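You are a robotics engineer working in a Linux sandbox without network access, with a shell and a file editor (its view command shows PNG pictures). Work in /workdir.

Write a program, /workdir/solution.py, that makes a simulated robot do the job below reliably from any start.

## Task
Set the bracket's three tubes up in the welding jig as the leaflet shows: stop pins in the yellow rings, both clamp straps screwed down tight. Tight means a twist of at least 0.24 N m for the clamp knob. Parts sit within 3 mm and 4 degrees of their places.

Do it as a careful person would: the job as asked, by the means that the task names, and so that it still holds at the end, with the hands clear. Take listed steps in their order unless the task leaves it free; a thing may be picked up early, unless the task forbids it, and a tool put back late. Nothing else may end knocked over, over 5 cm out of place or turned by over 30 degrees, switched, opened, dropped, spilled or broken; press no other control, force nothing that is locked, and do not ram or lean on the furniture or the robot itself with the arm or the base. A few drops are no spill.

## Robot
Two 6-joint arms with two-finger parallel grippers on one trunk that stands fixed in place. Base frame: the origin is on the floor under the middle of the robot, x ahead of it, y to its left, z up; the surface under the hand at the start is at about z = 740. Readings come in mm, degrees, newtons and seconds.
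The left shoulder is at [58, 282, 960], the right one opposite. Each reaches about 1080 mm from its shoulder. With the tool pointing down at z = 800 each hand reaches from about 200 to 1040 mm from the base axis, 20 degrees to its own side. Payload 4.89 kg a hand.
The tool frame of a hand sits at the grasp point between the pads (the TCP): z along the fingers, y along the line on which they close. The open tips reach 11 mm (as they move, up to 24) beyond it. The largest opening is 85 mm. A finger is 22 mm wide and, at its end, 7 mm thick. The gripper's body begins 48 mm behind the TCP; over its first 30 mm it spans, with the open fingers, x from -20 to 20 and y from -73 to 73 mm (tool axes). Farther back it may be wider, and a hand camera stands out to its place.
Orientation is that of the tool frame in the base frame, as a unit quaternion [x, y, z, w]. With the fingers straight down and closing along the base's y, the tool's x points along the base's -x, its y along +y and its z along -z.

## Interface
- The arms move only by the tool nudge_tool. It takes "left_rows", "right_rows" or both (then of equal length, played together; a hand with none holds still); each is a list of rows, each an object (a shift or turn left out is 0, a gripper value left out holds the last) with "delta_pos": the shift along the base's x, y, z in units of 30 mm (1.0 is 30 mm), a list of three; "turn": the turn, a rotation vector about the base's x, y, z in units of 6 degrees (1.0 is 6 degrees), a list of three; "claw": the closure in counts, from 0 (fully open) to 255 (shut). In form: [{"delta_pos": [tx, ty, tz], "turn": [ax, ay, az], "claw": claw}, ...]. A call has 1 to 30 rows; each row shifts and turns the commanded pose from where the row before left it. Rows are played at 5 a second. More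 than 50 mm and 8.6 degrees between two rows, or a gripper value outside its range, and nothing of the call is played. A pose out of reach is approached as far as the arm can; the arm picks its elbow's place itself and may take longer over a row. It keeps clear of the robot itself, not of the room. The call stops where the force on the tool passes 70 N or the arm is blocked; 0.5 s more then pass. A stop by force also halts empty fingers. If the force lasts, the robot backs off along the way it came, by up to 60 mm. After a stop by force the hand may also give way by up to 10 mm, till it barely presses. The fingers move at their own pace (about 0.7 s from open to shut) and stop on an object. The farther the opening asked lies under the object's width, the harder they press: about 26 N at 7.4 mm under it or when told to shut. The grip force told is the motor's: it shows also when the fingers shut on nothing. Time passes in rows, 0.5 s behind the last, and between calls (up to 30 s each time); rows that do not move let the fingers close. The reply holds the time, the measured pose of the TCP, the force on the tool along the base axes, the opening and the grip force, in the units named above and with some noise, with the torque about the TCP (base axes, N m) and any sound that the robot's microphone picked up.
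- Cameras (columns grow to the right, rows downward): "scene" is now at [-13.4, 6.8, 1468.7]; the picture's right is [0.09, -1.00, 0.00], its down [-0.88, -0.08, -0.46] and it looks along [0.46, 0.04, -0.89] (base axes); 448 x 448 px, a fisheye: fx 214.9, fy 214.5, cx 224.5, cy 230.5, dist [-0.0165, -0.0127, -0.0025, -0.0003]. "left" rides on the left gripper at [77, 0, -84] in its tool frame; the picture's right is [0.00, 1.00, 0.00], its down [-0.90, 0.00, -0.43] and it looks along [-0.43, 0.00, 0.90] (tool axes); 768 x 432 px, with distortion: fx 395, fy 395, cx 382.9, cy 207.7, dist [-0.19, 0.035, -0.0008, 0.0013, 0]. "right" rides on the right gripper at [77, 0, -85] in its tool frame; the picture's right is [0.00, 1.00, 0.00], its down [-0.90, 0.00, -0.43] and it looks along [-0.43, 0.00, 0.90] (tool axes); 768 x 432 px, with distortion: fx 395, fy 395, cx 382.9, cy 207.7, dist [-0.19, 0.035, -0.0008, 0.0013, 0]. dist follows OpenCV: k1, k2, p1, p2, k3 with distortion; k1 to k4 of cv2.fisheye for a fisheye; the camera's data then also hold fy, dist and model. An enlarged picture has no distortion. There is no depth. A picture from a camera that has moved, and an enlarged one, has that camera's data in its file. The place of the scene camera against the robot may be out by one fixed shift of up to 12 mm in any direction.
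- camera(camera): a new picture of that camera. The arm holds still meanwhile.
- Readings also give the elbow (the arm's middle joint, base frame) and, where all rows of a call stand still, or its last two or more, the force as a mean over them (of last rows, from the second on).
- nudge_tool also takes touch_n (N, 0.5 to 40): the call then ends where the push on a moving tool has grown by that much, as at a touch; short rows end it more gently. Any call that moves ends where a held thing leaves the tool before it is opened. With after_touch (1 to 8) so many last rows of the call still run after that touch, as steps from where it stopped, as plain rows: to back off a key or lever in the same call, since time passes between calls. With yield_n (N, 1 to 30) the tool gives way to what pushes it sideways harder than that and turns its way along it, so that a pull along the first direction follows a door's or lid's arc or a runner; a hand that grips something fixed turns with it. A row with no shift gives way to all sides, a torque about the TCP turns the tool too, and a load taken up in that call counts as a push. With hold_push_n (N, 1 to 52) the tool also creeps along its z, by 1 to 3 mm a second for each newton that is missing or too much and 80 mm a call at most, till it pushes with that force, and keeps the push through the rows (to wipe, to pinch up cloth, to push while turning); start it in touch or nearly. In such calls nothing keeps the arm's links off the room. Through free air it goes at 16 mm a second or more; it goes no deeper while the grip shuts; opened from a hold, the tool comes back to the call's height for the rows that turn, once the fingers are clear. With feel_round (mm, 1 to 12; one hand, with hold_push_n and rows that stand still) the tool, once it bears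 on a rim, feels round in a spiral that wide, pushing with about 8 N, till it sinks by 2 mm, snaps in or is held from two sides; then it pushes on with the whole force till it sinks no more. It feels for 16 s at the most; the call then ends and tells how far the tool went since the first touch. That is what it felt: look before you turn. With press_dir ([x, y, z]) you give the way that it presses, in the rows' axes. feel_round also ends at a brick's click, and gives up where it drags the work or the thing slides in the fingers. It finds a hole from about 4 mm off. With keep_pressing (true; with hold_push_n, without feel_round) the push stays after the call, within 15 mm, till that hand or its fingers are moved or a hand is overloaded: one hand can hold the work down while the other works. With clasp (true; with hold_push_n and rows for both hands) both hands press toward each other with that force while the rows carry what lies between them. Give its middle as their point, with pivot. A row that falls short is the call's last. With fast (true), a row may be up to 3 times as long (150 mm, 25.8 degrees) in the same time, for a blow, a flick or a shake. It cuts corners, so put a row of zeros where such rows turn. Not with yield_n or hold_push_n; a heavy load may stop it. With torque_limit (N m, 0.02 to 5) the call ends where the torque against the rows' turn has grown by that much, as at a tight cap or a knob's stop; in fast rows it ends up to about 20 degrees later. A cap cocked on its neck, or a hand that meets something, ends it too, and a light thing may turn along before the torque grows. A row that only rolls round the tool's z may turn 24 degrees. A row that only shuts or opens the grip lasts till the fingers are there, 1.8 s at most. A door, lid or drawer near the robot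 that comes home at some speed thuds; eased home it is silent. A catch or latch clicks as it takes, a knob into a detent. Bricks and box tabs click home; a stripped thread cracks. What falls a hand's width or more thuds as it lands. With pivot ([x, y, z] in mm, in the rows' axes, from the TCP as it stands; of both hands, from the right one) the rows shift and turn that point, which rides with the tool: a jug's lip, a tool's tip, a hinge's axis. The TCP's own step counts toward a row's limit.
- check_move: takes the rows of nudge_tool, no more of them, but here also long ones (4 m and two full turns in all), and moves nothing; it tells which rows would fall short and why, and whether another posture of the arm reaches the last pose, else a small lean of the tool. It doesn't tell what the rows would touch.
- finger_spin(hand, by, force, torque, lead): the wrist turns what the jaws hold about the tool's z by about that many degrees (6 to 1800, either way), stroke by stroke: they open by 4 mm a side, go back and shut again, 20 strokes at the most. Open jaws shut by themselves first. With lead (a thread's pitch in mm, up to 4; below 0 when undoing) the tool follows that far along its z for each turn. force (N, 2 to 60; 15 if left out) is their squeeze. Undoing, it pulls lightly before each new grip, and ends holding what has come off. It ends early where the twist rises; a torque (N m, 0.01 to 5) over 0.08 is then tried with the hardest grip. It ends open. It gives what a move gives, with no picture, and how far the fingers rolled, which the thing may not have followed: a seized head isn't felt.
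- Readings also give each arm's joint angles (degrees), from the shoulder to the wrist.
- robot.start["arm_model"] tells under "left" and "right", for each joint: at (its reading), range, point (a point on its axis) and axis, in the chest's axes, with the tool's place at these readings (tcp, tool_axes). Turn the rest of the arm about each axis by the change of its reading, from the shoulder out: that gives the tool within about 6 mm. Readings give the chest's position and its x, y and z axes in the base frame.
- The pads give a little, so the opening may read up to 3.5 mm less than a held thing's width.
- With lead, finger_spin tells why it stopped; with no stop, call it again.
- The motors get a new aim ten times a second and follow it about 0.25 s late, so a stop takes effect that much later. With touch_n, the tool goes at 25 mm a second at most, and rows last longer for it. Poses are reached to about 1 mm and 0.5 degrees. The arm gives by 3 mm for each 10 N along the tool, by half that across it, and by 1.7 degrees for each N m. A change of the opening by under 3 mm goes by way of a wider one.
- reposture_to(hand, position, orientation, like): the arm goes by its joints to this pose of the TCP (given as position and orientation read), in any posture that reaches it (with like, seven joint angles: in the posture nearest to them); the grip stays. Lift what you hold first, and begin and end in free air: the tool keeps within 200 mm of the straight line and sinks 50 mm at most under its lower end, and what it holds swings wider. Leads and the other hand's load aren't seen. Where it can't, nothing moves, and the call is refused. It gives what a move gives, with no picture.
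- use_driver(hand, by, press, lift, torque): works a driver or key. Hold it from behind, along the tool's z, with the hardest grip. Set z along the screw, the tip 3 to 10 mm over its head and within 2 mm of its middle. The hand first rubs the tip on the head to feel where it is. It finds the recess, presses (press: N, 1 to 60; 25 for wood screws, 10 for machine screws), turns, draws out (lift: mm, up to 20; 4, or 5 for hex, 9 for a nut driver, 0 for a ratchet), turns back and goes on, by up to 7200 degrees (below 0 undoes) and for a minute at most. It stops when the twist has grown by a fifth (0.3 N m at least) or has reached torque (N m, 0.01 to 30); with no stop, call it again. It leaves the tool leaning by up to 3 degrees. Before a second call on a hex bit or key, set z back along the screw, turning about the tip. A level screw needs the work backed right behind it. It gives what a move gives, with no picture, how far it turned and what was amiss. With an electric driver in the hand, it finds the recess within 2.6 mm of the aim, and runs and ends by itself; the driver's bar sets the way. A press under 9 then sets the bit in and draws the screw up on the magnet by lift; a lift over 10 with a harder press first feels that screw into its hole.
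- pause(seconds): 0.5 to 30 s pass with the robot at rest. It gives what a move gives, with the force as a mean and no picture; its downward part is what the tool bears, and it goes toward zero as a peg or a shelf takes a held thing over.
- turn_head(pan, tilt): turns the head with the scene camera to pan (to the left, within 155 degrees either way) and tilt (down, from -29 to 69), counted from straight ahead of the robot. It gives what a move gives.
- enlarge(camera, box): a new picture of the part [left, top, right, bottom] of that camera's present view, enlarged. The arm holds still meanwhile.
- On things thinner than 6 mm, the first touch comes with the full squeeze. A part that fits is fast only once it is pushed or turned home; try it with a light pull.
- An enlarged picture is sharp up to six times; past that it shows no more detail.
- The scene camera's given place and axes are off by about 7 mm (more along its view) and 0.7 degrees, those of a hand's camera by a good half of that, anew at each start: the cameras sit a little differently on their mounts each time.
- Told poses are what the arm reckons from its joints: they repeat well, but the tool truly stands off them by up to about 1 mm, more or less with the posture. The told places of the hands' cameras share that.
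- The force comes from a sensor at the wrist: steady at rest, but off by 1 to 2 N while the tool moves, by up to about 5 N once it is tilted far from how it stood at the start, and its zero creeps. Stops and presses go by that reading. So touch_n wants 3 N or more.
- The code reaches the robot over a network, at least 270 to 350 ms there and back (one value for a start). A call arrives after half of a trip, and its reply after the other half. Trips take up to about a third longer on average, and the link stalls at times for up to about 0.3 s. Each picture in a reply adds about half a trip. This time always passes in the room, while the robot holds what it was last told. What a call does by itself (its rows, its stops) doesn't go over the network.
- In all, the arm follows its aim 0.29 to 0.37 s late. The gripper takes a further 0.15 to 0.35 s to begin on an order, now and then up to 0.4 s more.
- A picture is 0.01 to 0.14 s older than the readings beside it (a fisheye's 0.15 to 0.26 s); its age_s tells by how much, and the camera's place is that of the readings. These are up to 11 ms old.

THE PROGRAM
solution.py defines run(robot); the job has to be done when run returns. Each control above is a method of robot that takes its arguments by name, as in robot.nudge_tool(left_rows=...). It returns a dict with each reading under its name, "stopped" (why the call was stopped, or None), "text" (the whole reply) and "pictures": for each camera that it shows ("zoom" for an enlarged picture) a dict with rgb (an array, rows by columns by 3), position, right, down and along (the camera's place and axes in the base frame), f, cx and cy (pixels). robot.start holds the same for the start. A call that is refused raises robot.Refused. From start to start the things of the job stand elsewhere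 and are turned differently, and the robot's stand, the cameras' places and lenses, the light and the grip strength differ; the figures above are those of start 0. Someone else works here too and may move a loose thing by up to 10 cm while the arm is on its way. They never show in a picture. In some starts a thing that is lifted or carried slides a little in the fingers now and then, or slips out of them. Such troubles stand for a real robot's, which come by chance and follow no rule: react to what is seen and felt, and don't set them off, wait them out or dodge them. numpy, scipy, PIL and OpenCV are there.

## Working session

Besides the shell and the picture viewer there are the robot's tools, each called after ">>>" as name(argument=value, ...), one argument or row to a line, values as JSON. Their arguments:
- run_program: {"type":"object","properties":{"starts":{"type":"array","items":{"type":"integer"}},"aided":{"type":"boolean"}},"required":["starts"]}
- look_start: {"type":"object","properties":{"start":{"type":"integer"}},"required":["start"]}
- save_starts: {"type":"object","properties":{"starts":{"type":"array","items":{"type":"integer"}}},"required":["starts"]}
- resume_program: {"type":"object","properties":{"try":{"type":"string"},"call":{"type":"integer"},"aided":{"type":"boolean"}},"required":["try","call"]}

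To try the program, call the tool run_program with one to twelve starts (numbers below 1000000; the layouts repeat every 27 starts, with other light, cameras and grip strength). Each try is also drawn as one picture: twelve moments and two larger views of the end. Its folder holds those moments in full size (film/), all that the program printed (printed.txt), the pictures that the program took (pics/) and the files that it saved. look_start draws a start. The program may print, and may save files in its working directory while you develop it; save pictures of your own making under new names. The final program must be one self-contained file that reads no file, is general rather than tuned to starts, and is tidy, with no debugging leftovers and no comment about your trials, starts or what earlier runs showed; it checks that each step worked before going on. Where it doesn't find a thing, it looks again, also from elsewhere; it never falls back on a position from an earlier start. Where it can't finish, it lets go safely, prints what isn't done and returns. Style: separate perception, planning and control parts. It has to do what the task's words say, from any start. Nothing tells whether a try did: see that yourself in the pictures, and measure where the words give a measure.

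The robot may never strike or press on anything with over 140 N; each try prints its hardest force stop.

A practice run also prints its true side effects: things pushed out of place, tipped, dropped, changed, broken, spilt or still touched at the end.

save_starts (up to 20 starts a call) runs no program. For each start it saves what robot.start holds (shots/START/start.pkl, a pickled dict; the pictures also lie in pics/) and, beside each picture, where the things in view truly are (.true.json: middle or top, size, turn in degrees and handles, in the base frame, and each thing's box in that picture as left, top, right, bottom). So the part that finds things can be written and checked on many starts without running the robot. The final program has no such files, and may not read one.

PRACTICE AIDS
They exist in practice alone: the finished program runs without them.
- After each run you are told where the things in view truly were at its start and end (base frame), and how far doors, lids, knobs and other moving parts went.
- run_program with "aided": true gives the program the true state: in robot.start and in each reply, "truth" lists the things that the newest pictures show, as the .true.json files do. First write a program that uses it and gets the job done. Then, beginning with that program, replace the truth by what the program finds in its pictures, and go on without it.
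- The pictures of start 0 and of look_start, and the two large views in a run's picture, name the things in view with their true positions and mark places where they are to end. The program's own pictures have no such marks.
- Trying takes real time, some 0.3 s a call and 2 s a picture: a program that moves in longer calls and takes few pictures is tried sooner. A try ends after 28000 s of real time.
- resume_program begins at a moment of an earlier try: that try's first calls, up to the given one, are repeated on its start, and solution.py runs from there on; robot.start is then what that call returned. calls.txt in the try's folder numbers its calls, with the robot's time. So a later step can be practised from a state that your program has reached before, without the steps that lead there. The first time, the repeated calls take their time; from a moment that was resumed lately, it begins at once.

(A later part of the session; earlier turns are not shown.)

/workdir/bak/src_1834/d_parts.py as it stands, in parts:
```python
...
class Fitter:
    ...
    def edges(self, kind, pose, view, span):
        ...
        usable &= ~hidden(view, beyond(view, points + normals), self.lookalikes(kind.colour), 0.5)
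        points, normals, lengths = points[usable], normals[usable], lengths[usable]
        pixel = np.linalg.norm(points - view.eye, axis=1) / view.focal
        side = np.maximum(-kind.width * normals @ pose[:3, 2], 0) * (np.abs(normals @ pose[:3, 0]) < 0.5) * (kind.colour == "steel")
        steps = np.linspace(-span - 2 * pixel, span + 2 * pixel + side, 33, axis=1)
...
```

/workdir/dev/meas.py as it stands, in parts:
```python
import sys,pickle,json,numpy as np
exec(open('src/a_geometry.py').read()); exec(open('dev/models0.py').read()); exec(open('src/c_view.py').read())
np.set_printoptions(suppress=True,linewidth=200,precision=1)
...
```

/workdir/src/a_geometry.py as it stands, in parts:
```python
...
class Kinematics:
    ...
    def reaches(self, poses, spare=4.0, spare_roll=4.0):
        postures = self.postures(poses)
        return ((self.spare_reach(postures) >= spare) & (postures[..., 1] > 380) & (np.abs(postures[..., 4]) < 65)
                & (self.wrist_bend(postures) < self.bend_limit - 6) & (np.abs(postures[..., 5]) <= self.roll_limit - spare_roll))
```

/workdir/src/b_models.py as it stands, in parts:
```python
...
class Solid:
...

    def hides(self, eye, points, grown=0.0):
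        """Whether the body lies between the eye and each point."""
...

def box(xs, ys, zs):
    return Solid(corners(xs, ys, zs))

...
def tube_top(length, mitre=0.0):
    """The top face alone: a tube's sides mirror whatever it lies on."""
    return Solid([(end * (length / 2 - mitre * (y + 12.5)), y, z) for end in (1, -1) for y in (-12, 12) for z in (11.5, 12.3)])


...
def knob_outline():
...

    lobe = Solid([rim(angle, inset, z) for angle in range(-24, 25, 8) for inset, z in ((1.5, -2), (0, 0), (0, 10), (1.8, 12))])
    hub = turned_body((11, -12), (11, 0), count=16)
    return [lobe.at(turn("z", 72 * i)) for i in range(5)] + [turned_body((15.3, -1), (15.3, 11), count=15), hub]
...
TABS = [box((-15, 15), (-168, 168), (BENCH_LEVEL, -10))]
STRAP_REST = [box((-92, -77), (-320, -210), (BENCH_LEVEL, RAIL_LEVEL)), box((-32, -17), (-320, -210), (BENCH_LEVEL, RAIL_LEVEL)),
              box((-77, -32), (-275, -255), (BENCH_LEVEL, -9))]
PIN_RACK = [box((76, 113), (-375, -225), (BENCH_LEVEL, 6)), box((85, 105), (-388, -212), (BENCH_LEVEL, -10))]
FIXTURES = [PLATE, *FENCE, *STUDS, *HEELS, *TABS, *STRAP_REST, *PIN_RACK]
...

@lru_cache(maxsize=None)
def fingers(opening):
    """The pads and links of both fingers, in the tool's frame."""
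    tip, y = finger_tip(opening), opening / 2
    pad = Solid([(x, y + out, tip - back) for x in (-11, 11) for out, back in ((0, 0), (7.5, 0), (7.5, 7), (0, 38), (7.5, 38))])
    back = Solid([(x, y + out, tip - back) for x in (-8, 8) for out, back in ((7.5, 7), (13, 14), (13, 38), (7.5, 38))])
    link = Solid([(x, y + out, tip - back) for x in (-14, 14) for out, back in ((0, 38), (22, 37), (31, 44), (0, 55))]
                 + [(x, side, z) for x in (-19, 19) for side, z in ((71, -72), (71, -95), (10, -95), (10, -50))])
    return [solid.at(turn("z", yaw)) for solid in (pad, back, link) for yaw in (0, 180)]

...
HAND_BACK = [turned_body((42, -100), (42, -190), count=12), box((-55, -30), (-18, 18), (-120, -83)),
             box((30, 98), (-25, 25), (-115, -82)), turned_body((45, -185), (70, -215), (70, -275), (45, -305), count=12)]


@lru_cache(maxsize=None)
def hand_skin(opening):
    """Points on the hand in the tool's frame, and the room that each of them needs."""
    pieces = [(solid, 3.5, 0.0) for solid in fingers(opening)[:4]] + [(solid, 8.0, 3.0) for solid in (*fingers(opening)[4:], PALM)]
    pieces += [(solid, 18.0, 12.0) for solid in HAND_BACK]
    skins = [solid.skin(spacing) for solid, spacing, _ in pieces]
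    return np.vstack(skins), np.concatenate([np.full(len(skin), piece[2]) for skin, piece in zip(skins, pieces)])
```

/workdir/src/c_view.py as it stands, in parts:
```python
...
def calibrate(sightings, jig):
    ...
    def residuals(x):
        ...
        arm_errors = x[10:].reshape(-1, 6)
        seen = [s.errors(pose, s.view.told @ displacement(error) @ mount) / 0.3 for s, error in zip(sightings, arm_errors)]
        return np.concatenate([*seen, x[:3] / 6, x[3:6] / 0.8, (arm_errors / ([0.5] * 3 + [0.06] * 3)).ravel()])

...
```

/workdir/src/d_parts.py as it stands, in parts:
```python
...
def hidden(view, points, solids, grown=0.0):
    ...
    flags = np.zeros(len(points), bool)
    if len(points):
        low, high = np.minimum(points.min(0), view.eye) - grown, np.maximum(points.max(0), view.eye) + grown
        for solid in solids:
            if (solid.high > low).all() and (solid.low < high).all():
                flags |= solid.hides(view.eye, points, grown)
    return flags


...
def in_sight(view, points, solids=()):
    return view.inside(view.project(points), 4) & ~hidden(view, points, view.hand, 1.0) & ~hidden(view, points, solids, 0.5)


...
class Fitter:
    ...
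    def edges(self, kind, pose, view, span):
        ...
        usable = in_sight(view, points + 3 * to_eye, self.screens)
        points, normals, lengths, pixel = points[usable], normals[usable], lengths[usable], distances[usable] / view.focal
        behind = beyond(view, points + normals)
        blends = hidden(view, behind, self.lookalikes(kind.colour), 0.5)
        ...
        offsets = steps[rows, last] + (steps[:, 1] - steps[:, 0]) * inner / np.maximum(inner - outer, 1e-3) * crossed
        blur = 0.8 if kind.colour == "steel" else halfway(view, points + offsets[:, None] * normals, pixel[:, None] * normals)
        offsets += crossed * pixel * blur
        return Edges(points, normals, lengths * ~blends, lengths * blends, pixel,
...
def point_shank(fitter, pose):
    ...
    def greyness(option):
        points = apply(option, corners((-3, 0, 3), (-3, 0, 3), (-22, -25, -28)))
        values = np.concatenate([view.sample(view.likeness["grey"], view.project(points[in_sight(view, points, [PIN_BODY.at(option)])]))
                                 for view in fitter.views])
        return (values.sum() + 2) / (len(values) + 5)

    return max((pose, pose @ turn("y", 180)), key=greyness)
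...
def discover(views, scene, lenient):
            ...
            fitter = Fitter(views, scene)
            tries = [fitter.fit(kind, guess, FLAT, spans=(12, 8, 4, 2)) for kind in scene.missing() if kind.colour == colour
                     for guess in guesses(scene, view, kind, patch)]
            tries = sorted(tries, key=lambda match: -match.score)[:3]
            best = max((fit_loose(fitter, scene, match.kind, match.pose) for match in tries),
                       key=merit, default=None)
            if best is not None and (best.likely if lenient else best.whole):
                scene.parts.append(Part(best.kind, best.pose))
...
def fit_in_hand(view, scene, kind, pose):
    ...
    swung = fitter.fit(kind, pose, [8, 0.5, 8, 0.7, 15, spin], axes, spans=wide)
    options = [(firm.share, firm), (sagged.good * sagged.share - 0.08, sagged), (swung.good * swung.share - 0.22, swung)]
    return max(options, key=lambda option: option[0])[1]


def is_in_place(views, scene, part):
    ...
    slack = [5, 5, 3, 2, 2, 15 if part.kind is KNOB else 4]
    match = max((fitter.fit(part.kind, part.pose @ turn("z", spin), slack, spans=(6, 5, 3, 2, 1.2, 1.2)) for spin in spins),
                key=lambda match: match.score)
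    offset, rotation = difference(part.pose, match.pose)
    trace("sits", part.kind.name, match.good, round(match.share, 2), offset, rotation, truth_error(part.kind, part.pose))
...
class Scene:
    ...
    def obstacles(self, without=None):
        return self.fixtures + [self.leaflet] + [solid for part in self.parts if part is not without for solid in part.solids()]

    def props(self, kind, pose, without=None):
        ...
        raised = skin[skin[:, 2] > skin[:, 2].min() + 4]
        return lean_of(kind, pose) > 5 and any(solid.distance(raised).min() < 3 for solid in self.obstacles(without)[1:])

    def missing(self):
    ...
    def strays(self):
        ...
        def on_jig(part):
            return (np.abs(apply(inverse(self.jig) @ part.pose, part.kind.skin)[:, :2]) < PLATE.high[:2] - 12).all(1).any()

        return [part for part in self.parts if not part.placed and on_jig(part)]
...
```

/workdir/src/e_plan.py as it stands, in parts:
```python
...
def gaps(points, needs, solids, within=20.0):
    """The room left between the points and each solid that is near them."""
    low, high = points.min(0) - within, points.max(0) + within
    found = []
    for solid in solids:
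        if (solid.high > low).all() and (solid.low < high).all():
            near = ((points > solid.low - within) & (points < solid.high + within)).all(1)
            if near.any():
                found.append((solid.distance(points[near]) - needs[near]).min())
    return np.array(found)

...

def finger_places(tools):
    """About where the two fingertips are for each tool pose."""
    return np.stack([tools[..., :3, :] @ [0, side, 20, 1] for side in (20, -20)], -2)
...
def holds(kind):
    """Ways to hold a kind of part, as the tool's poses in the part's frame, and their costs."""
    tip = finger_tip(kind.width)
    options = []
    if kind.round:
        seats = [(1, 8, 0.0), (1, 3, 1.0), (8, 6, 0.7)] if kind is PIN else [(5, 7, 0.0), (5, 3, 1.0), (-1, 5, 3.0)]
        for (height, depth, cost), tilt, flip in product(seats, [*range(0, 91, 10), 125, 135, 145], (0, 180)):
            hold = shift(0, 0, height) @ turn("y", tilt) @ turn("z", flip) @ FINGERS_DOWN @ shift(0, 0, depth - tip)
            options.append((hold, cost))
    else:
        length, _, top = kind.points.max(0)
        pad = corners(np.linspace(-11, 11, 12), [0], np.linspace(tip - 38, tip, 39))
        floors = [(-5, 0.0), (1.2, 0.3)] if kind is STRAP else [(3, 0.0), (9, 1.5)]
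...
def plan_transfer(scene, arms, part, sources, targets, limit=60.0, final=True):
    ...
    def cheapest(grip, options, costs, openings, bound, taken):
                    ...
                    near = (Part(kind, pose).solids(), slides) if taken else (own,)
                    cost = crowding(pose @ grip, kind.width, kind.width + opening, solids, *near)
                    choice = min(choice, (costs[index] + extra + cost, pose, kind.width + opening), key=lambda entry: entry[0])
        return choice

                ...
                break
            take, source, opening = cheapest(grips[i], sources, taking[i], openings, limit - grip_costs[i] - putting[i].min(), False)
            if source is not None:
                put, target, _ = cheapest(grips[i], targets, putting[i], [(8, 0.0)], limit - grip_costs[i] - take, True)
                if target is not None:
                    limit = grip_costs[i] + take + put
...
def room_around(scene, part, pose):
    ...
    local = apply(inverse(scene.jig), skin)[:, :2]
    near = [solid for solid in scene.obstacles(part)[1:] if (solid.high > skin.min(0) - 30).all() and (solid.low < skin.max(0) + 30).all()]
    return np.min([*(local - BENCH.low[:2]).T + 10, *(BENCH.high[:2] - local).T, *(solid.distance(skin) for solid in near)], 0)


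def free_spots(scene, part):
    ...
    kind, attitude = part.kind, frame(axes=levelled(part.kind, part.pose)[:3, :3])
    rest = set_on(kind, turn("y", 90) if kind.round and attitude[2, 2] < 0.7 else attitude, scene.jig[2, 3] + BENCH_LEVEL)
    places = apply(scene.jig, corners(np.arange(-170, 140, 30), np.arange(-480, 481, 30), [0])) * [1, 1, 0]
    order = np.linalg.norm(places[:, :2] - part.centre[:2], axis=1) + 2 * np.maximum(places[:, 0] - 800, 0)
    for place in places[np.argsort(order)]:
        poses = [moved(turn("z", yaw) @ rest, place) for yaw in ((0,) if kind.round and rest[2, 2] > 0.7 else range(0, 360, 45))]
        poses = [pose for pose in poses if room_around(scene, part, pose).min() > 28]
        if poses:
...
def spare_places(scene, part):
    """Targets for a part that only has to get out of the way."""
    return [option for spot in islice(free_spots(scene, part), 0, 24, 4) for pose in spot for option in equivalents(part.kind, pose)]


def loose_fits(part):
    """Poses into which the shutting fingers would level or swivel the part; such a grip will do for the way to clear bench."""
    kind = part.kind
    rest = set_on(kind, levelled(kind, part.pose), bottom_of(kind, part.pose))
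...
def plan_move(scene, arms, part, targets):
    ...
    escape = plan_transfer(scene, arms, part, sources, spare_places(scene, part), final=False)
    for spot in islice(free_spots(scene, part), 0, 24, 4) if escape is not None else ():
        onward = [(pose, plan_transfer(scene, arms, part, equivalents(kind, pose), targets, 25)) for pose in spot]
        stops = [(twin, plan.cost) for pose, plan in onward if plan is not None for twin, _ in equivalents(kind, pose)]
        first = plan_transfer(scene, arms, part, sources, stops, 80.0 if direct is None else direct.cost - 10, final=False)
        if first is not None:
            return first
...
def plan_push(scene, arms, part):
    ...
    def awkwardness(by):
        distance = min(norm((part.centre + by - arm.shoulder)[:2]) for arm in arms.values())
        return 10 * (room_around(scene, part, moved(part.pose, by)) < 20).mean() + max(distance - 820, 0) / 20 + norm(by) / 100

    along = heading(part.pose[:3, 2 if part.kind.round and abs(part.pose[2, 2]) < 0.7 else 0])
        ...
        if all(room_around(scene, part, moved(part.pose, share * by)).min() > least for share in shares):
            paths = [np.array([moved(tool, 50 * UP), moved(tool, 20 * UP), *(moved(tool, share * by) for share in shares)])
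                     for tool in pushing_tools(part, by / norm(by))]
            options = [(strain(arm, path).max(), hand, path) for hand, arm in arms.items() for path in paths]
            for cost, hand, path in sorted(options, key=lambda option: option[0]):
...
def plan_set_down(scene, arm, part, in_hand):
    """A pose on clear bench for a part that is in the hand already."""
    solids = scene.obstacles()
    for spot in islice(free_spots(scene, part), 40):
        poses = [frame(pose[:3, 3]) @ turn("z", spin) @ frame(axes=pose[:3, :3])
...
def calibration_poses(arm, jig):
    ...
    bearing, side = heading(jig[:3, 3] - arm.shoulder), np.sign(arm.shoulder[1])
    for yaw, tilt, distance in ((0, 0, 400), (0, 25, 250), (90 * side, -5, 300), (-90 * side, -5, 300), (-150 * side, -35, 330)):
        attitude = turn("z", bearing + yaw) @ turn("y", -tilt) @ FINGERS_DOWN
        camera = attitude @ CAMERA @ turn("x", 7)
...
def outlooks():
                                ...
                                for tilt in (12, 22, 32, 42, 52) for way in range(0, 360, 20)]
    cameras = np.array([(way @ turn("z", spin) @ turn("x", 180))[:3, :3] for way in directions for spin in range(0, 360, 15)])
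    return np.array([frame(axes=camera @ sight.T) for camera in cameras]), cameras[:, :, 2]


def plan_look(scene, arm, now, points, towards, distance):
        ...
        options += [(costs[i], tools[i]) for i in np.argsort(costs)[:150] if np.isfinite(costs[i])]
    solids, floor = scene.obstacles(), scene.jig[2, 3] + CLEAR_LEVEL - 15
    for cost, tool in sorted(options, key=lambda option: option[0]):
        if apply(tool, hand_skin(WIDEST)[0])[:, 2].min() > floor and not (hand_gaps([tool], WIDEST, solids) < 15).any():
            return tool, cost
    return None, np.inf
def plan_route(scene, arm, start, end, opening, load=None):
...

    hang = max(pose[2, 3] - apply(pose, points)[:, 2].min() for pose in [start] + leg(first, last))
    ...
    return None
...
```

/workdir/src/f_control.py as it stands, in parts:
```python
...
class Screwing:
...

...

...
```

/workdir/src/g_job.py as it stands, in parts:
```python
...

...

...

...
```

```bash
cd /workdir && cp -r src bak/src_026 && python - <<'EOF'
exec(open('dev/ed.py').read())
sub('a_geometry.py',
'''        return ((self.spare_reach(postures) >= spare) & (postures[..., 1] > 380) & (np.abs(postures[..., 4]) < 65)
                & (self.wrist_bend(postures) < self.bend_limit - 6) & (np.abs(postures[..., 5]) <= self.roll_limit - spare_roll))
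''',
'''        return ((self.spare_reach(postures) >= spare) & (postures[..., 1] > 380)
                & (self.wrist_bend(postures) < self.bend_limit - 6) & (np.abs(postures[..., 4]) < 65)
                & (np.abs(postures[..., 5]) <= self.roll_limit - spare_roll))
''')
sub('b_models.py',
'''    def hides(self, eye''',
'''    def near(self, points, within):
        """Whether the body's bounding box comes that close to the points' bounding box."""
        return (self.high > points.min(0) - within).all() and (self.low < points.max(0) + within).all()

    def hides(self, eye''' ) if False else None
sub('b_models.py',
'''def box(xs, ys, zs):
''',
'''def nearby(solids, points, within):
    """The solids whose bounding boxes come that close to the bounding box of the points."""
    low, high = points.min(0) - within, points.max(0) + within
    return [solid for solid in solids if (solid.high > low).all() and (solid.low < high).all()]


def box(xs, ys, zs):
''',
'''    return Solid([(end * (length / 2 - mitre * (y + 12.5)), y, z) for end in (1, -1) for y in (-12, 12) for z in (11.5, 12.3)])
''',
'''    section = list(product((-12, 12), (11.5, 12.3)))
    return Solid([(end * (length / 2 - mitre * (y + 12.5)), y, z) for end in (1, -1) for y, z in section])
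''',
'''    lobe = Solid([rim(angle, inset, z) for angle in range(-24, 25, 8) for inset, z in ((1.5, -2), (0, 0), (0, 10), (1.8, 12))])
''',
'''    profile = ((1.5, -2), (0, 0), (0, 10), (1.8, 12))
    lobe = Solid([rim(angle, inset, z) for angle in range(-24, 25, 8) for inset, z in profile])
''',
'''STRAP_REST = [box((-92, -77), (-320, -210), (BENCH_LEVEL, RAIL_LEVEL)), box((-32, -17), (-320, -210), (BENCH_LEVEL, RAIL_LEVEL)),
''',
'''STRAP_REST = [box((-92, -77), (-320, -210), (BENCH_LEVEL, RAIL_LEVEL)),
              box((-32, -17), (-320, -210), (BENCH_LEVEL, RAIL_LEVEL)),
''',
'''    pad = Solid([(x, y + out, tip - back) for x in (-11, 11) for out, back in ((0, 0), (7.5, 0), (7.5, 7), (0, 38), (7.5, 38))])
    back = Solid([(x, y + out, tip - back) for x in (-8, 8) for out, back in ((7.5, 7), (13, 14), (13, 38), (7.5, 38))])
    link = Solid([(x, y + out, tip - back) for x in (-14, 14) for out, back in ((0, 38), (22, 37), (31, 44), (0, 55))]
                 + [(x, side, z) for x in (-19, 19) for side, z in ((71, -72), (71, -95), (10, -95), (10, -50))])
''',
'''
    def prism(half_width, *profile):
        return [(x, y + out, tip - behind) for x in (-half_width, half_width) for out, behind in profile]

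    pad = Solid(prism(11, (0, 0), (7.5, 0), (7.5, 7), (0, 38), (7.5, 38)))
    back = Solid(prism(8, (7.5, 7), (13, 14), (13, 38), (7.5, 38)))
    link = Solid(prism(14, (0, 38), (22, 37), (31, 44), (0, 55))
                 + [(x, side, z) for x in (-19, 19) for side, z in ((71, -72), (71, -95), (10, -95), (10, -50))])
''',
'''             box((30, 98), (-25, 25), (-115, -82)), turned_body((45, -185), (70, -215), (70, -275), (45, -305), count=12)]
''',
'''             box((30, 98), (-25, 25), (-115, -82)),
             turned_body((45, -185), (70, -215), (70, -275), (45, -305), count=12)]
''',
'''    pieces = [(solid, 3.5, 0.0) for solid in fingers(opening)[:4]] + [(solid, 8.0, 3.0) for solid in (*fingers(opening)[4:], PALM)]
''',
'''    pieces = [(solid, 3.5, 0.0) for solid in fingers(opening)[:4]]
    pieces += [(solid, 8.0, 3.0) for solid in (*fingers(opening)[4:], PALM)]
''')
sub('c_view.py',
'''        seen = [s.errors(pose, s.view.told @ displacement(error) @ mount) / 0.3 for s, error in zip(sightings, arm_errors)]
''',
'''        seen = [sighting.errors(pose, sighting.view.told @ displacement(error) @ mount) / 0.3
                for sighting, error in zip(sightings, arm_errors)]
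''')
sub('d_parts.py',
'''    if len(points):
        low, high = np.minimum(points.min(0), view.eye) - grown, np.maximum(points.max(0), view.eye) + grown
        for solid in solids:
            if (solid.high > low).all() and (solid.low < high).all():
                flags |= solid.hides(view.eye, points, grown)
    return flags
''',
'''    for solid in nearby(solids, np.vstack([points, view.eye]), grown):
        flags |= solid.hides(view.eye, points, grown)
    return flags
''',
'''    return view.inside(view.project(points), 4) & ~hidden(view, points, view.hand, 1.0) & ~hidden(view, points, solids, 0.5)
''',
'''    covered = hidden(view, points, view.hand, 1.0) | hidden(view, points, solids, 0.5)
    return view.inside(view.project(points), 4) & ~covered
''',
'''        points, normals, lengths, pixel = points[usable], normals[usable], lengths[usable], distances[usable] / view.focal
''',
'''        points, normals, lengths = points[usable], normals[usable], lengths[usable]
        pixel = distances[usable] / view.focal
''',
'''        blur = 0.8 if kind.colour == "steel" else halfway(view, points + offsets[:, None] * normals, pixel[:, None] * normals)
''',
'''        ends = points + offsets[:, None] * normals
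        blur = 0.8 if kind.colour == "steel" else halfway(view, ends, pixel[:, None] * normals)
''',
'''        values = np.concatenate([view.sample(view.likeness["grey"], view.project(points[in_sight(view, points, [PIN_BODY.at(option)])]))
                                 for view in fitter.views])
        return (values.sum() + 2) / (len(values) + 5)
''',
'''        values = []
        for view in fitter.views:
            shown = points[in_sight(view, points, [PIN_BODY.at(option)])]
            values += list(view.sample(view.likeness["grey"], view.project(shown)))
        return (sum(values) + 2) / (len(values) + 5)
''',
'''            tries = [fitter.fit(kind, guess, FLAT, spans=(12, 8, 4, 2)) for kind in scene.missing() if kind.colour == colour
                     for guess in guesses(scene, view, kind, patch)]
            tries = sorted(tries, key=lambda match: -match.score)[:3]
            best = max((fit_loose(fitter, scene, match.kind, match.pose) for match in tries),
                       key=merit, default=None)
''',
'''            kinds = [kind for kind in scene.missing() if kind.colour == colour]
            rough = [fitter.fit(kind, guess, FLAT, spans=(12, 8, 4, 2))
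                     for kind in kinds for guess in guesses(scene, view, kind, patch)]
            rough = sorted(rough, key=lambda match: -match.score)[:3]
            best = max((fit_loose(fitter, scene, match.kind, match.pose) for match in rough), key=merit, default=None)
''',
'''    options = [(firm.share, firm), (sagged.good * sagged.share - 0.08, sagged), (swung.good * swung.share - 0.22, swung)]
    return max(options, key=lambda option: option[0])[1]
''',
'''    merits = [firm.share, sagged.good * sagged.share - 0.08, swung.good * swung.share - 0.22]
    return (firm, sagged, swung)[np.argmax(merits)]
''',
'''    match = max((fitter.fit(part.kind, part.pose @ turn("z", spin), slack, spans=(6, 5, 3, 2, 1.2, 1.2)) for spin in spins),
                key=lambda match: match.score)
''',
'''    starts = [part.pose @ turn("z", spin) for spin in spins]
    match = max((fitter.fit(part.kind, start, slack, spans=(6, 5, 3, 2, 1.2, 1.2)) for start in starts),
                key=lambda match: match.score)
''',
'''        return self.fixtures + [self.leaflet] + [solid for part in self.parts if part is not without for solid in part.solids()]
''',
'''        """The bench first, and then all that stands on it."""
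        parts = [solid for part in self.parts if part is not without for solid in part.solids()]
        return self.fixtures + [self.leaflet] + parts
''',
'''        return lean_of(kind, pose) > 5 and any(solid.distance(raised).min() < 3 for solid in self.obstacles(without)[1:])
''',
'''        supports = self.obstacles(without)[1:]
        return lean_of(kind, pose) > 5 and any(solid.distance(raised).min() < 3 for solid in supports)
''',
'''            return (np.abs(apply(inverse(self.jig) @ part.pose, part.kind.skin)[:, :2]) < PLATE.high[:2] - 12).all(1).any()
''',
'''            skin = apply(inverse(self.jig) @ part.pose, part.kind.skin)
            return (np.abs(skin[:, :2]) < PLATE.high[:2] - 12).all(1).any()
''')
sub('e_plan.py',
'''    low, high = points.min(0) - within, points.max(0) + within
    found = []
    for solid in solids:
        if (solid.high > low).all() and (solid.low < high).all():
            near = ((points > solid.low - within) & (points < solid.high + within)).all(1)
            if near.any():
                found.append((solid.distance(points[near]) - needs[near]).min())
''',
'''    found = []
    for solid in nearby(solids, points, within):
        near = ((points > solid.low - within) & (points < solid.high + within)).all(1)
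        if near.any():
            found.append((solid.distance(points[near]) - needs[near]).min())
''',
'''                    cost = crowding(pose @ grip, kind.width, kind.width + opening, solids, *near)
                    choice = min(choice, (costs[index] + extra + cost, pose, kind.width + opening), key=lambda entry: entry[0])
''',
'''                    cost = costs[index] + extra + crowding(pose @ grip, kind.width, kind.width + opening, solids, *near)
                    if cost < choice[0]:
                        choice = (cost, pose, kind.width + opening)
''',
'''            take, source, opening = cheapest(grips[i], sources, taking[i], openings, limit - grip_costs[i] - putting[i].min(), False)
            if source is not None:
                put, target, _ = cheapest(grips[i], targets, putting[i], [(8, 0.0)], limit - grip_costs[i] - take, True)
''',
'''            budget = limit - grip_costs[i]
            take, source, opening = cheapest(grips[i], sources, taking[i], openings, budget - putting[i].min(), False)
            if source is not None:
                put, target, _ = cheapest(grips[i], targets, putting[i], [(8, 0.0)], budget - take, True)
''',
'''    near = [solid for solid in scene.obstacles(part)[1:] if (solid.high > skin.min(0) - 30).all() and (solid.low < skin.max(0) + 30).all()]
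    return np.min([*(local - BENCH.low[:2]).T + 10, *(BENCH.high[:2] - local).T, *(solid.distance(skin) for solid in near)], 0)
''',
'''    to_things = [solid.distance(skin) for solid in nearby(scene.obstacles(part)[1:], skin, 30)]
    return np.min([*(local - BENCH.low[:2]).T + 10, *(BENCH.high[:2] - local).T, *to_things], 0)
''',
'''    rest = set_on(kind, turn("y", 90) if kind.round and attitude[2, 2] < 0.7 else attitude, scene.jig[2, 3] + BENCH_LEVEL)
''',
'''    standing = kind.round and attitude[2, 2] > 0.7
    rest = set_on(kind, turn("y", 90) if kind.round and not standing else attitude, scene.jig[2, 3] + BENCH_LEVEL)
''',
'''        poses = [moved(turn("z", yaw) @ rest, place) for yaw in ((0,) if kind.round and rest[2, 2] > 0.7 else range(0, 360, 45))]
''',
'''        poses = [moved(turn("z", yaw) @ rest, place) for yaw in ((0,) if standing else range(0, 360, 45))]
''',
'''    return [option for spot in islice(free_spots(scene, part), 0, 24, 4) for pose in spot for option in equivalents(part.kind, pose)]
''',
'''    poses = [pose for spot in islice(free_spots(scene, part), 0, 24, 4) for pose in spot]
    return [option for pose in poses for option in equivalents(part.kind, pose)]
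''',
'''    """Poses into which the shutting fingers would level or swivel the part; such a grip will do for the way to clear bench."""
''',
'''    """Poses into which the shutting fingers would level or swivel the part; good enough on the way to clear bench."""
''',
'''    for spot in islice(free_spots(scene, part), 0, 24, 4) if escape is not None else ():
''',
'''    limit = 80.0 if direct is None else direct.cost - 10
    for spot in islice(free_spots(scene, part), 0, 24, 4) if escape is not None else ():
''',
'''        first = plan_transfer(scene, arms, part, sources, stops, 80.0 if direct is None else direct.cost - 10, final=False)
''',
'''        first = plan_transfer(scene, arms, part, sources, stops, limit, final=False)
''',
'''        return 10 * (room_around(scene, part, moved(part.pose, by)) < 20).mean() + max(distance - 820, 0) / 20 + norm(by) / 100
''',
'''        hemmed_in = (room_around(scene, part, moved(part.pose, by)) < 20).mean()
        return 10 * hemmed_in + max(distance - 820, 0) / 20 + norm(by) / 100
''',
'''            paths = [np.array([moved(tool, 50 * UP), moved(tool, 20 * UP), *(moved(tool, share * by) for share in shares)])
                     for tool in pushing_tools(part, by / norm(by))]
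''',
'''            offsets = [50 * UP, 20 * UP, *(share * by for share in shares)]
            paths = [np.array([moved(tool, step) for step in offsets]) for tool in pushing_tools(part, by / norm(by))]
''',
'''    for yaw, tilt, distance in ((0, 0, 400), (0, 25, 250), (90 * side, -5, 300), (-90 * side, -5, 300), (-150 * side, -35, 330)):
        attitude = turn("z", bearing + yaw) @''',
'''    for yaw, tilt, distance in ((0, 0, 400), (0, 25, 250), (90, -5, 300), (-90, -5, 300), (-150, -35, 330)):
        attitude = turn("z", bearing + side * yaw) @''',
'''    cameras = np.array([(way @ turn("z", spin) @ turn("x", 180))[:3, :3] for way in directions for spin in range(0, 360, 15)])
''',
'''    cameras = np.array([(way @ turn("z", spin) @ turn("x", 180))[:3, :3]
                        for way in directions for spin in range(0, 360, 15)])
''',
'''    hang = max(''',
'''    def room(pose):
        return min(gaps(apply(pose, points), needs, [scene.leaflet]), default=np.inf)

    least = min(12.0, room(start) - 2, room(end) - 2)
    hang = max(''',
'''        least = min([12.0, *(min(gaps(apply(pose, points), needs, [scene.leaflet]), default=12) - 2 for pose in (start, end))])
        if all((gaps(apply(pose, points), needs, [scene.leaflet]) >= least).all() for pose in route):
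''',
'''        if all(room(pose) >= least for pose in route):
''',
'''    least = min(12.0, room(start) - 2, room(end) - 2)
''',
'''    least = min(10.0, room(start) - 2, room(end) - 2)
''',
'''    options = []
    for (hand, arm), tilt, flip in product(arms.items(), range(0, 41, 5), (0, 180)):
        hold = shift(0, 0, 5) @ turn("y", tilt) @ turn("z", flip) @ FINGERS_DOWN @ shift(0, 0, 7 - finger_tip(KNOB.width))
''',
'''    options = []
    for (hand, arm), tilt, flip in product(arms.items(), range(0, 41, 5), (0, 180)):
        hold = round_hold(KNOB, 5, 7, tilt, flip)
''',
'''@lru_cache(maxsize=None)
def holds(kind):
''',
'''def round_hold(kind, height, depth, tilt, flip):
    """The tool's pose in a round part's frame, with the fingertips `depth` past the point at `height` on its axis."""
    attitude = turn("y", tilt) @ turn("z", flip) @ FINGERS_DOWN
    return shift(0, 0, height) @ attitude @ shift(0, 0, depth - finger_tip(kind.width))


@lru_cache(maxsize=None)
def holds(kind):
''',
'''    tip = finger_tip(kind.width)
    options = []
''','''    options = []
''',
'''            hold = shift(0, 0, height) @ turn("y", tilt) @ turn("z", flip) @ FINGERS_DOWN @ shift(0, 0, depth - tip)
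            options.append((hold, cost))
    else:
        length, _, top = kind.points.max(0)
''',
'''            options.append((round_hold(kind, height, depth, tilt, flip), cost))
    else:
        (length, _, top), tip = kind.points.max(0), finger_tip(kind.width)
''')
sub('f_control.py',
'''        return [frame(self.centre + UP * pitch * (spin - self.spin) / 360) @ turn("z", spin) @ self.hold for spin in spins]
''',
'''        return [frame(self.centre + UP * pitch * (spin - self.spin) / 360) @ turn("z", spin) @ self.hold
                for spin in spins]
''',
'''        A weak grip skips over the knob's lobes short of the twist aimed at; a lesser one, felt repeatedly, will then do.
''',
'''        A weak grip skips over the lobes short of the twist aimed at; a lesser twist, felt repeatedly, will then do.
''')
sub('g_job.py',
'''        """Looks at the jig from five sides to learn how the working arm's camera sits; returns the jig and the views."""
''',
'''        """Learns how the working arm's camera sits by looking at the jig from five sides; returns jig and views."""
''',
'''        return any(is_in_place(self.inspect(part.kind, part.pose, aslant=aslant), self.scene, part) for aslant in (0, 50))
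''',
'''        return any(is_in_place(self.inspect(part.kind, part.pose, aslant=aslant), self.scene, part)
                   for aslant in (0, 50))
''',
'''        elif load is not None or apply(arm.pose, hand_skin(WIDEST)[0])[:, 2].min() < self.scene.jig[2, 3] + CLEAR_LEVEL - 20:
''',
'''        elif load is not None or height_of_hand(self.scene, arm.pose) < CLEAR_LEVEL - 20:
''',
'''        in_the_way = [part for part in self.scene.parts if part.in_the_way or (part in strays and part.kind is not step.kind)]
''',
'''        in_the_way = [part for part in self.scene.parts
                      if part.in_the_way or (part in strays and part.kind is not step.kind)]
''',
'''        for step in STEPS:
            if step in self.done and not is_in_place(views, self.scene, self.done[step]) and not self.sits(self.done[step]):
                print(f"Trouble: the {step.name} has been disturbed.")
                self.last_seen, steps = self.done[step].centre, self.resting_on(step)
''',
'''        for step in STEPS:
            part = self.done.get(step)
            if part is not None and not is_in_place(views, self.scene, part) and not self.sits(part):
                print(f"Trouble: the {step.name} has been disturbed.")
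                self.last_seen, steps = part.centre, self.resting_on(step)
''')
sub('e_plan.py',
'''def finger_places(tools):
''',
'''def height_of_hand(scene, tool):
    """How high the open hand's lowest point is over the jig."""
    return apply(tool, hand_skin(WIDEST)[0])[:, 2].min() - scene.jig[2, 3]


def finger_places(tools):
''',
'''    solids, floor = scene.obstacles(), scene.jig[2, 3] + CLEAR_LEVEL - 15
''',
'''    solids = scene.obstacles()
''',
'''        if apply(tool, hand_skin(WIDEST)[0])[:, 2].min() > floor and not (hand_gaps([tool], WIDEST, solids) < 15).any():
''',
'''        if height_of_hand(scene, tool) > CLEAR_LEVEL - 15 and not (hand_gaps([tool], WIDEST, solids) < 15).any():
''')
EOF
python dev/build.py final && awk 'length>120 {print FNR": "$0}' solution.py; cat > dev/lint.py <<'EOF'
import ast,re,collections
src=open('/workdir/solution.py').read(); t=ast.parse(src)
uses=collections.Counter()
for n in ast.walk(t):
    if isinstance(n,ast.Name) and isinstance(n.ctx,ast.Load): uses[n.id]+=1
    if isinstance(n,ast.Attribute) and isinstance(n.ctx,ast.Load): uses[n.attr]+=1
    if isinstance(n,ast.keyword) and n.arg: uses['kw:'+n.arg]+=1
for n in ast.walk(t):
    if isinstance(n,(ast.FunctionDef,ast.ClassDef)) and not uses[n.name] and not n.name.startswith('__'): print('unused def',n.name)
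    if isinstance(n,(ast.Import,ast.ImportFrom)):
        for a in n.names:
            if not uses[a.asname or a.name]: print('unused import',a.name)
    if isinstance(n,ast.Attribute) and isinstance(n.ctx,ast.Store) and not uses[n.attr]: print('unused attr',n.attr)
    if isinstance(n,ast.FunctionDef):
        loads={m.id for m in ast.walk(n) if isinstance(m,ast.Name) and isinstance(m.ctx,ast.Load)}
        for m in ast.walk(n):
            if isinstance(m,ast.Name) and isinstance(m.ctx,ast.Store) and m.id not in loads and m.id!='_': print('unused local',n.name,m.id)
        for a in n.args.args:
            if a.arg not in loads and a.arg!='self': print('unused arg',n.name,a.arg)
for n in t.body:
    if isinstance(n,ast.Assign):
        for m in ast.walk(n):
            if isinstance(m,ast.Name) and isinstance(m.ctx,ast.Store) and not uses[m.id]: print('unused global',m.id)
import builtins
defined={n.name for n in ast.walk(t) if isinstance(n,(ast.FunctionDef,ast.ClassDef))}|{n.id for n in ast.walk(t) if isinstance(n,ast.Name) and isinstance(n.ctx,ast.Store)}|{n.arg for n in ast.walk(t) if isinstance(n,ast.arg)}|{(a.asname or a.name) for n in ast.walk(t) if isinstance(n,(ast.Import,ast.ImportFrom)) for a in n.names}|set(dir(builtins))|{n.name for n in ast.walk(t) if isinstance(n,ast.ExceptHandler)}
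print('undefined',{n.id for n in ast.walk(t) if isinstance(n,ast.Name)}-defined)
print('blank runs',[src[:m.start()].count('\n') for m in re.finditer(r'\n{4,}',src)])
EOF
python dev/lint.py
```

```text
2086 lines
undefined set()
blank runs [169, 596]
```

```bash
cd /workdir && python - <<'EOF'
import glob
for i,f in enumerate(sorted(glob.glob('src/*.py'))):
    s=open(f).read().strip('\n')+'\n'
    open(f,'w').write(s if i==0 else '\n\n'+s)
EOF
python dev/build.py final && python dev/lint.py && python dev/build.py && (python dev/pl.py 1 4 11 12 16 24 > /tmp/pl_a.txt 2>&1 & python dev/replay.py 'runs/025_start[56]*' > /tmp/rp.txt 2>&1; wait); cat /tmp/pl_a.txt; cut -c1-250 /tmp/rp.txt | tail -30
```

```text
2085 lines
undefined set()
blank runs []
2148 lines
1 [813 -50] 3s pin:r c1 t10/10 pin:r c1 t10/10 long:r c3 t0/0 short:l c4 t0/0 brace:l c3 t0/0 pin:r c4 t20/20 strap:r c1 t0/0 strap:r c1 t0/0 knob:r c0 t0/0 [r 0 330] knob:r c0 t0/0 [l 0 330]
4 [813 -50] 10s pin:r c1 t10/10 pin:r c0 t0/0 long:r c4 t10/10 short:l c3 t0/0 brace:l c4 t0/0 pin:r c1 t0/0 strap:r c1 t0/0 strap:r* c7 t0/55 strap:r c7 t55/0 knob:r c0 t0/0 [r 0 330] knob:r c1 t0/0 [l 0 330]
11 [913 100] 3s pin:l c7 t30/30 pin:r c7 t30/30 long:l c18 t20/22 short:l c3 t0/0 brace:l c3 t10/10 pin:r c6 t30/30 strap:r c3 t20/20 strap:l c7 t10/10 knob:r c2 t20/20 [r 25 84] knob:r c3 t20/20 [l 0 330]
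12 [813 100] 14s pin:r c2 t20/20 pin:r c3 t20/20 long:l c2 t0/0 short:l c3 t0/0 brace:l c2 t0/0 pin:r* c14 t0/0 pin:r c13 t50/40 strap:r c1 t0/0 strap:r c2 t0/0 knob:r c0 t0/0 [r 0 324] knob:r c0 t0/0 [l 0 330]
16 [813 100] 4s pin:l c1 t10/10 pin:r c3 t20/20 long:l c2 t0/0 short:l c13 t20/20 brace:l c2 t0/0 pin:l c6 t30/30 strap:r c1 t0/0 strap:r c4 t0/0 knob:r c0 t0/0 [r 0 324] knob:l c0 t0/0 [l 0 330]
24 [863 -50] 6s pin:r c1 t10/10 pin:r c1 t0/0 long:r c12 t40/40 short:l c3 t0/0 brace:l c2 t10/10 pin:r c4 t10/10 strap:r c1 t0/0 strap:r* c7 t0/55 strap:r c7 t55/0 knob:r c0 t0/0 [r 0 330] knob:r c14 t40/40 [r 0 330]
```

```bash
cd /workdir && cat dev/replay.py | head -40; cat /tmp/rp.txt
```

```text
"""replays the first search of runs: how many look pairs until all parts are known, and their errors"""
exec(open('/workdir/dev/lib.py').read())
for d in sorted(glob.glob('/workdir/runs/'+sys.argv[1])):
    R=Run(d); L=open(d+'/trace.txt').read().splitlines(); ends=[]
    for l in L:
        if ' == ' in l or 'PRINT' in l: break
        if ' search ' in l: ends.append(int(l[1:l.index(']')]))
    sc=R.scene(R.before(ends[0])[0]); sc.parts=[]; out=[]; t0=time.time()
    for e in ends:
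        V=[R.view(c) for c in R.before(e)]; refresh(V,sc); out.append(len(sc.parts))
        if not sc.missing(): break
    TR={}
    for i in R.info[:R.calls.index(R.before(ends[-1])[-1])+1]:
        for t in i['truth'] or []: TR[(t['name'],tuple(np.round(np.array(t['centre'])/20)))]=t
    bad=[]
    for p in sc.parts:
        c=[t for t in TR.values() if NAMES.get(t['name']) is p.kind]
        e=min([norm(np.array(t['centre'])[:2]-p.centre[:2]) for t in c],default=-1)
        if e>8: bad.append((p.kind.name,p.centre,round(e)))
    print(d.split('/')[-1],len(ends),'->',out,[k.name for k in sc.missing()],bad,f'{time.time()-t0:.0f}s',flush=True)
```

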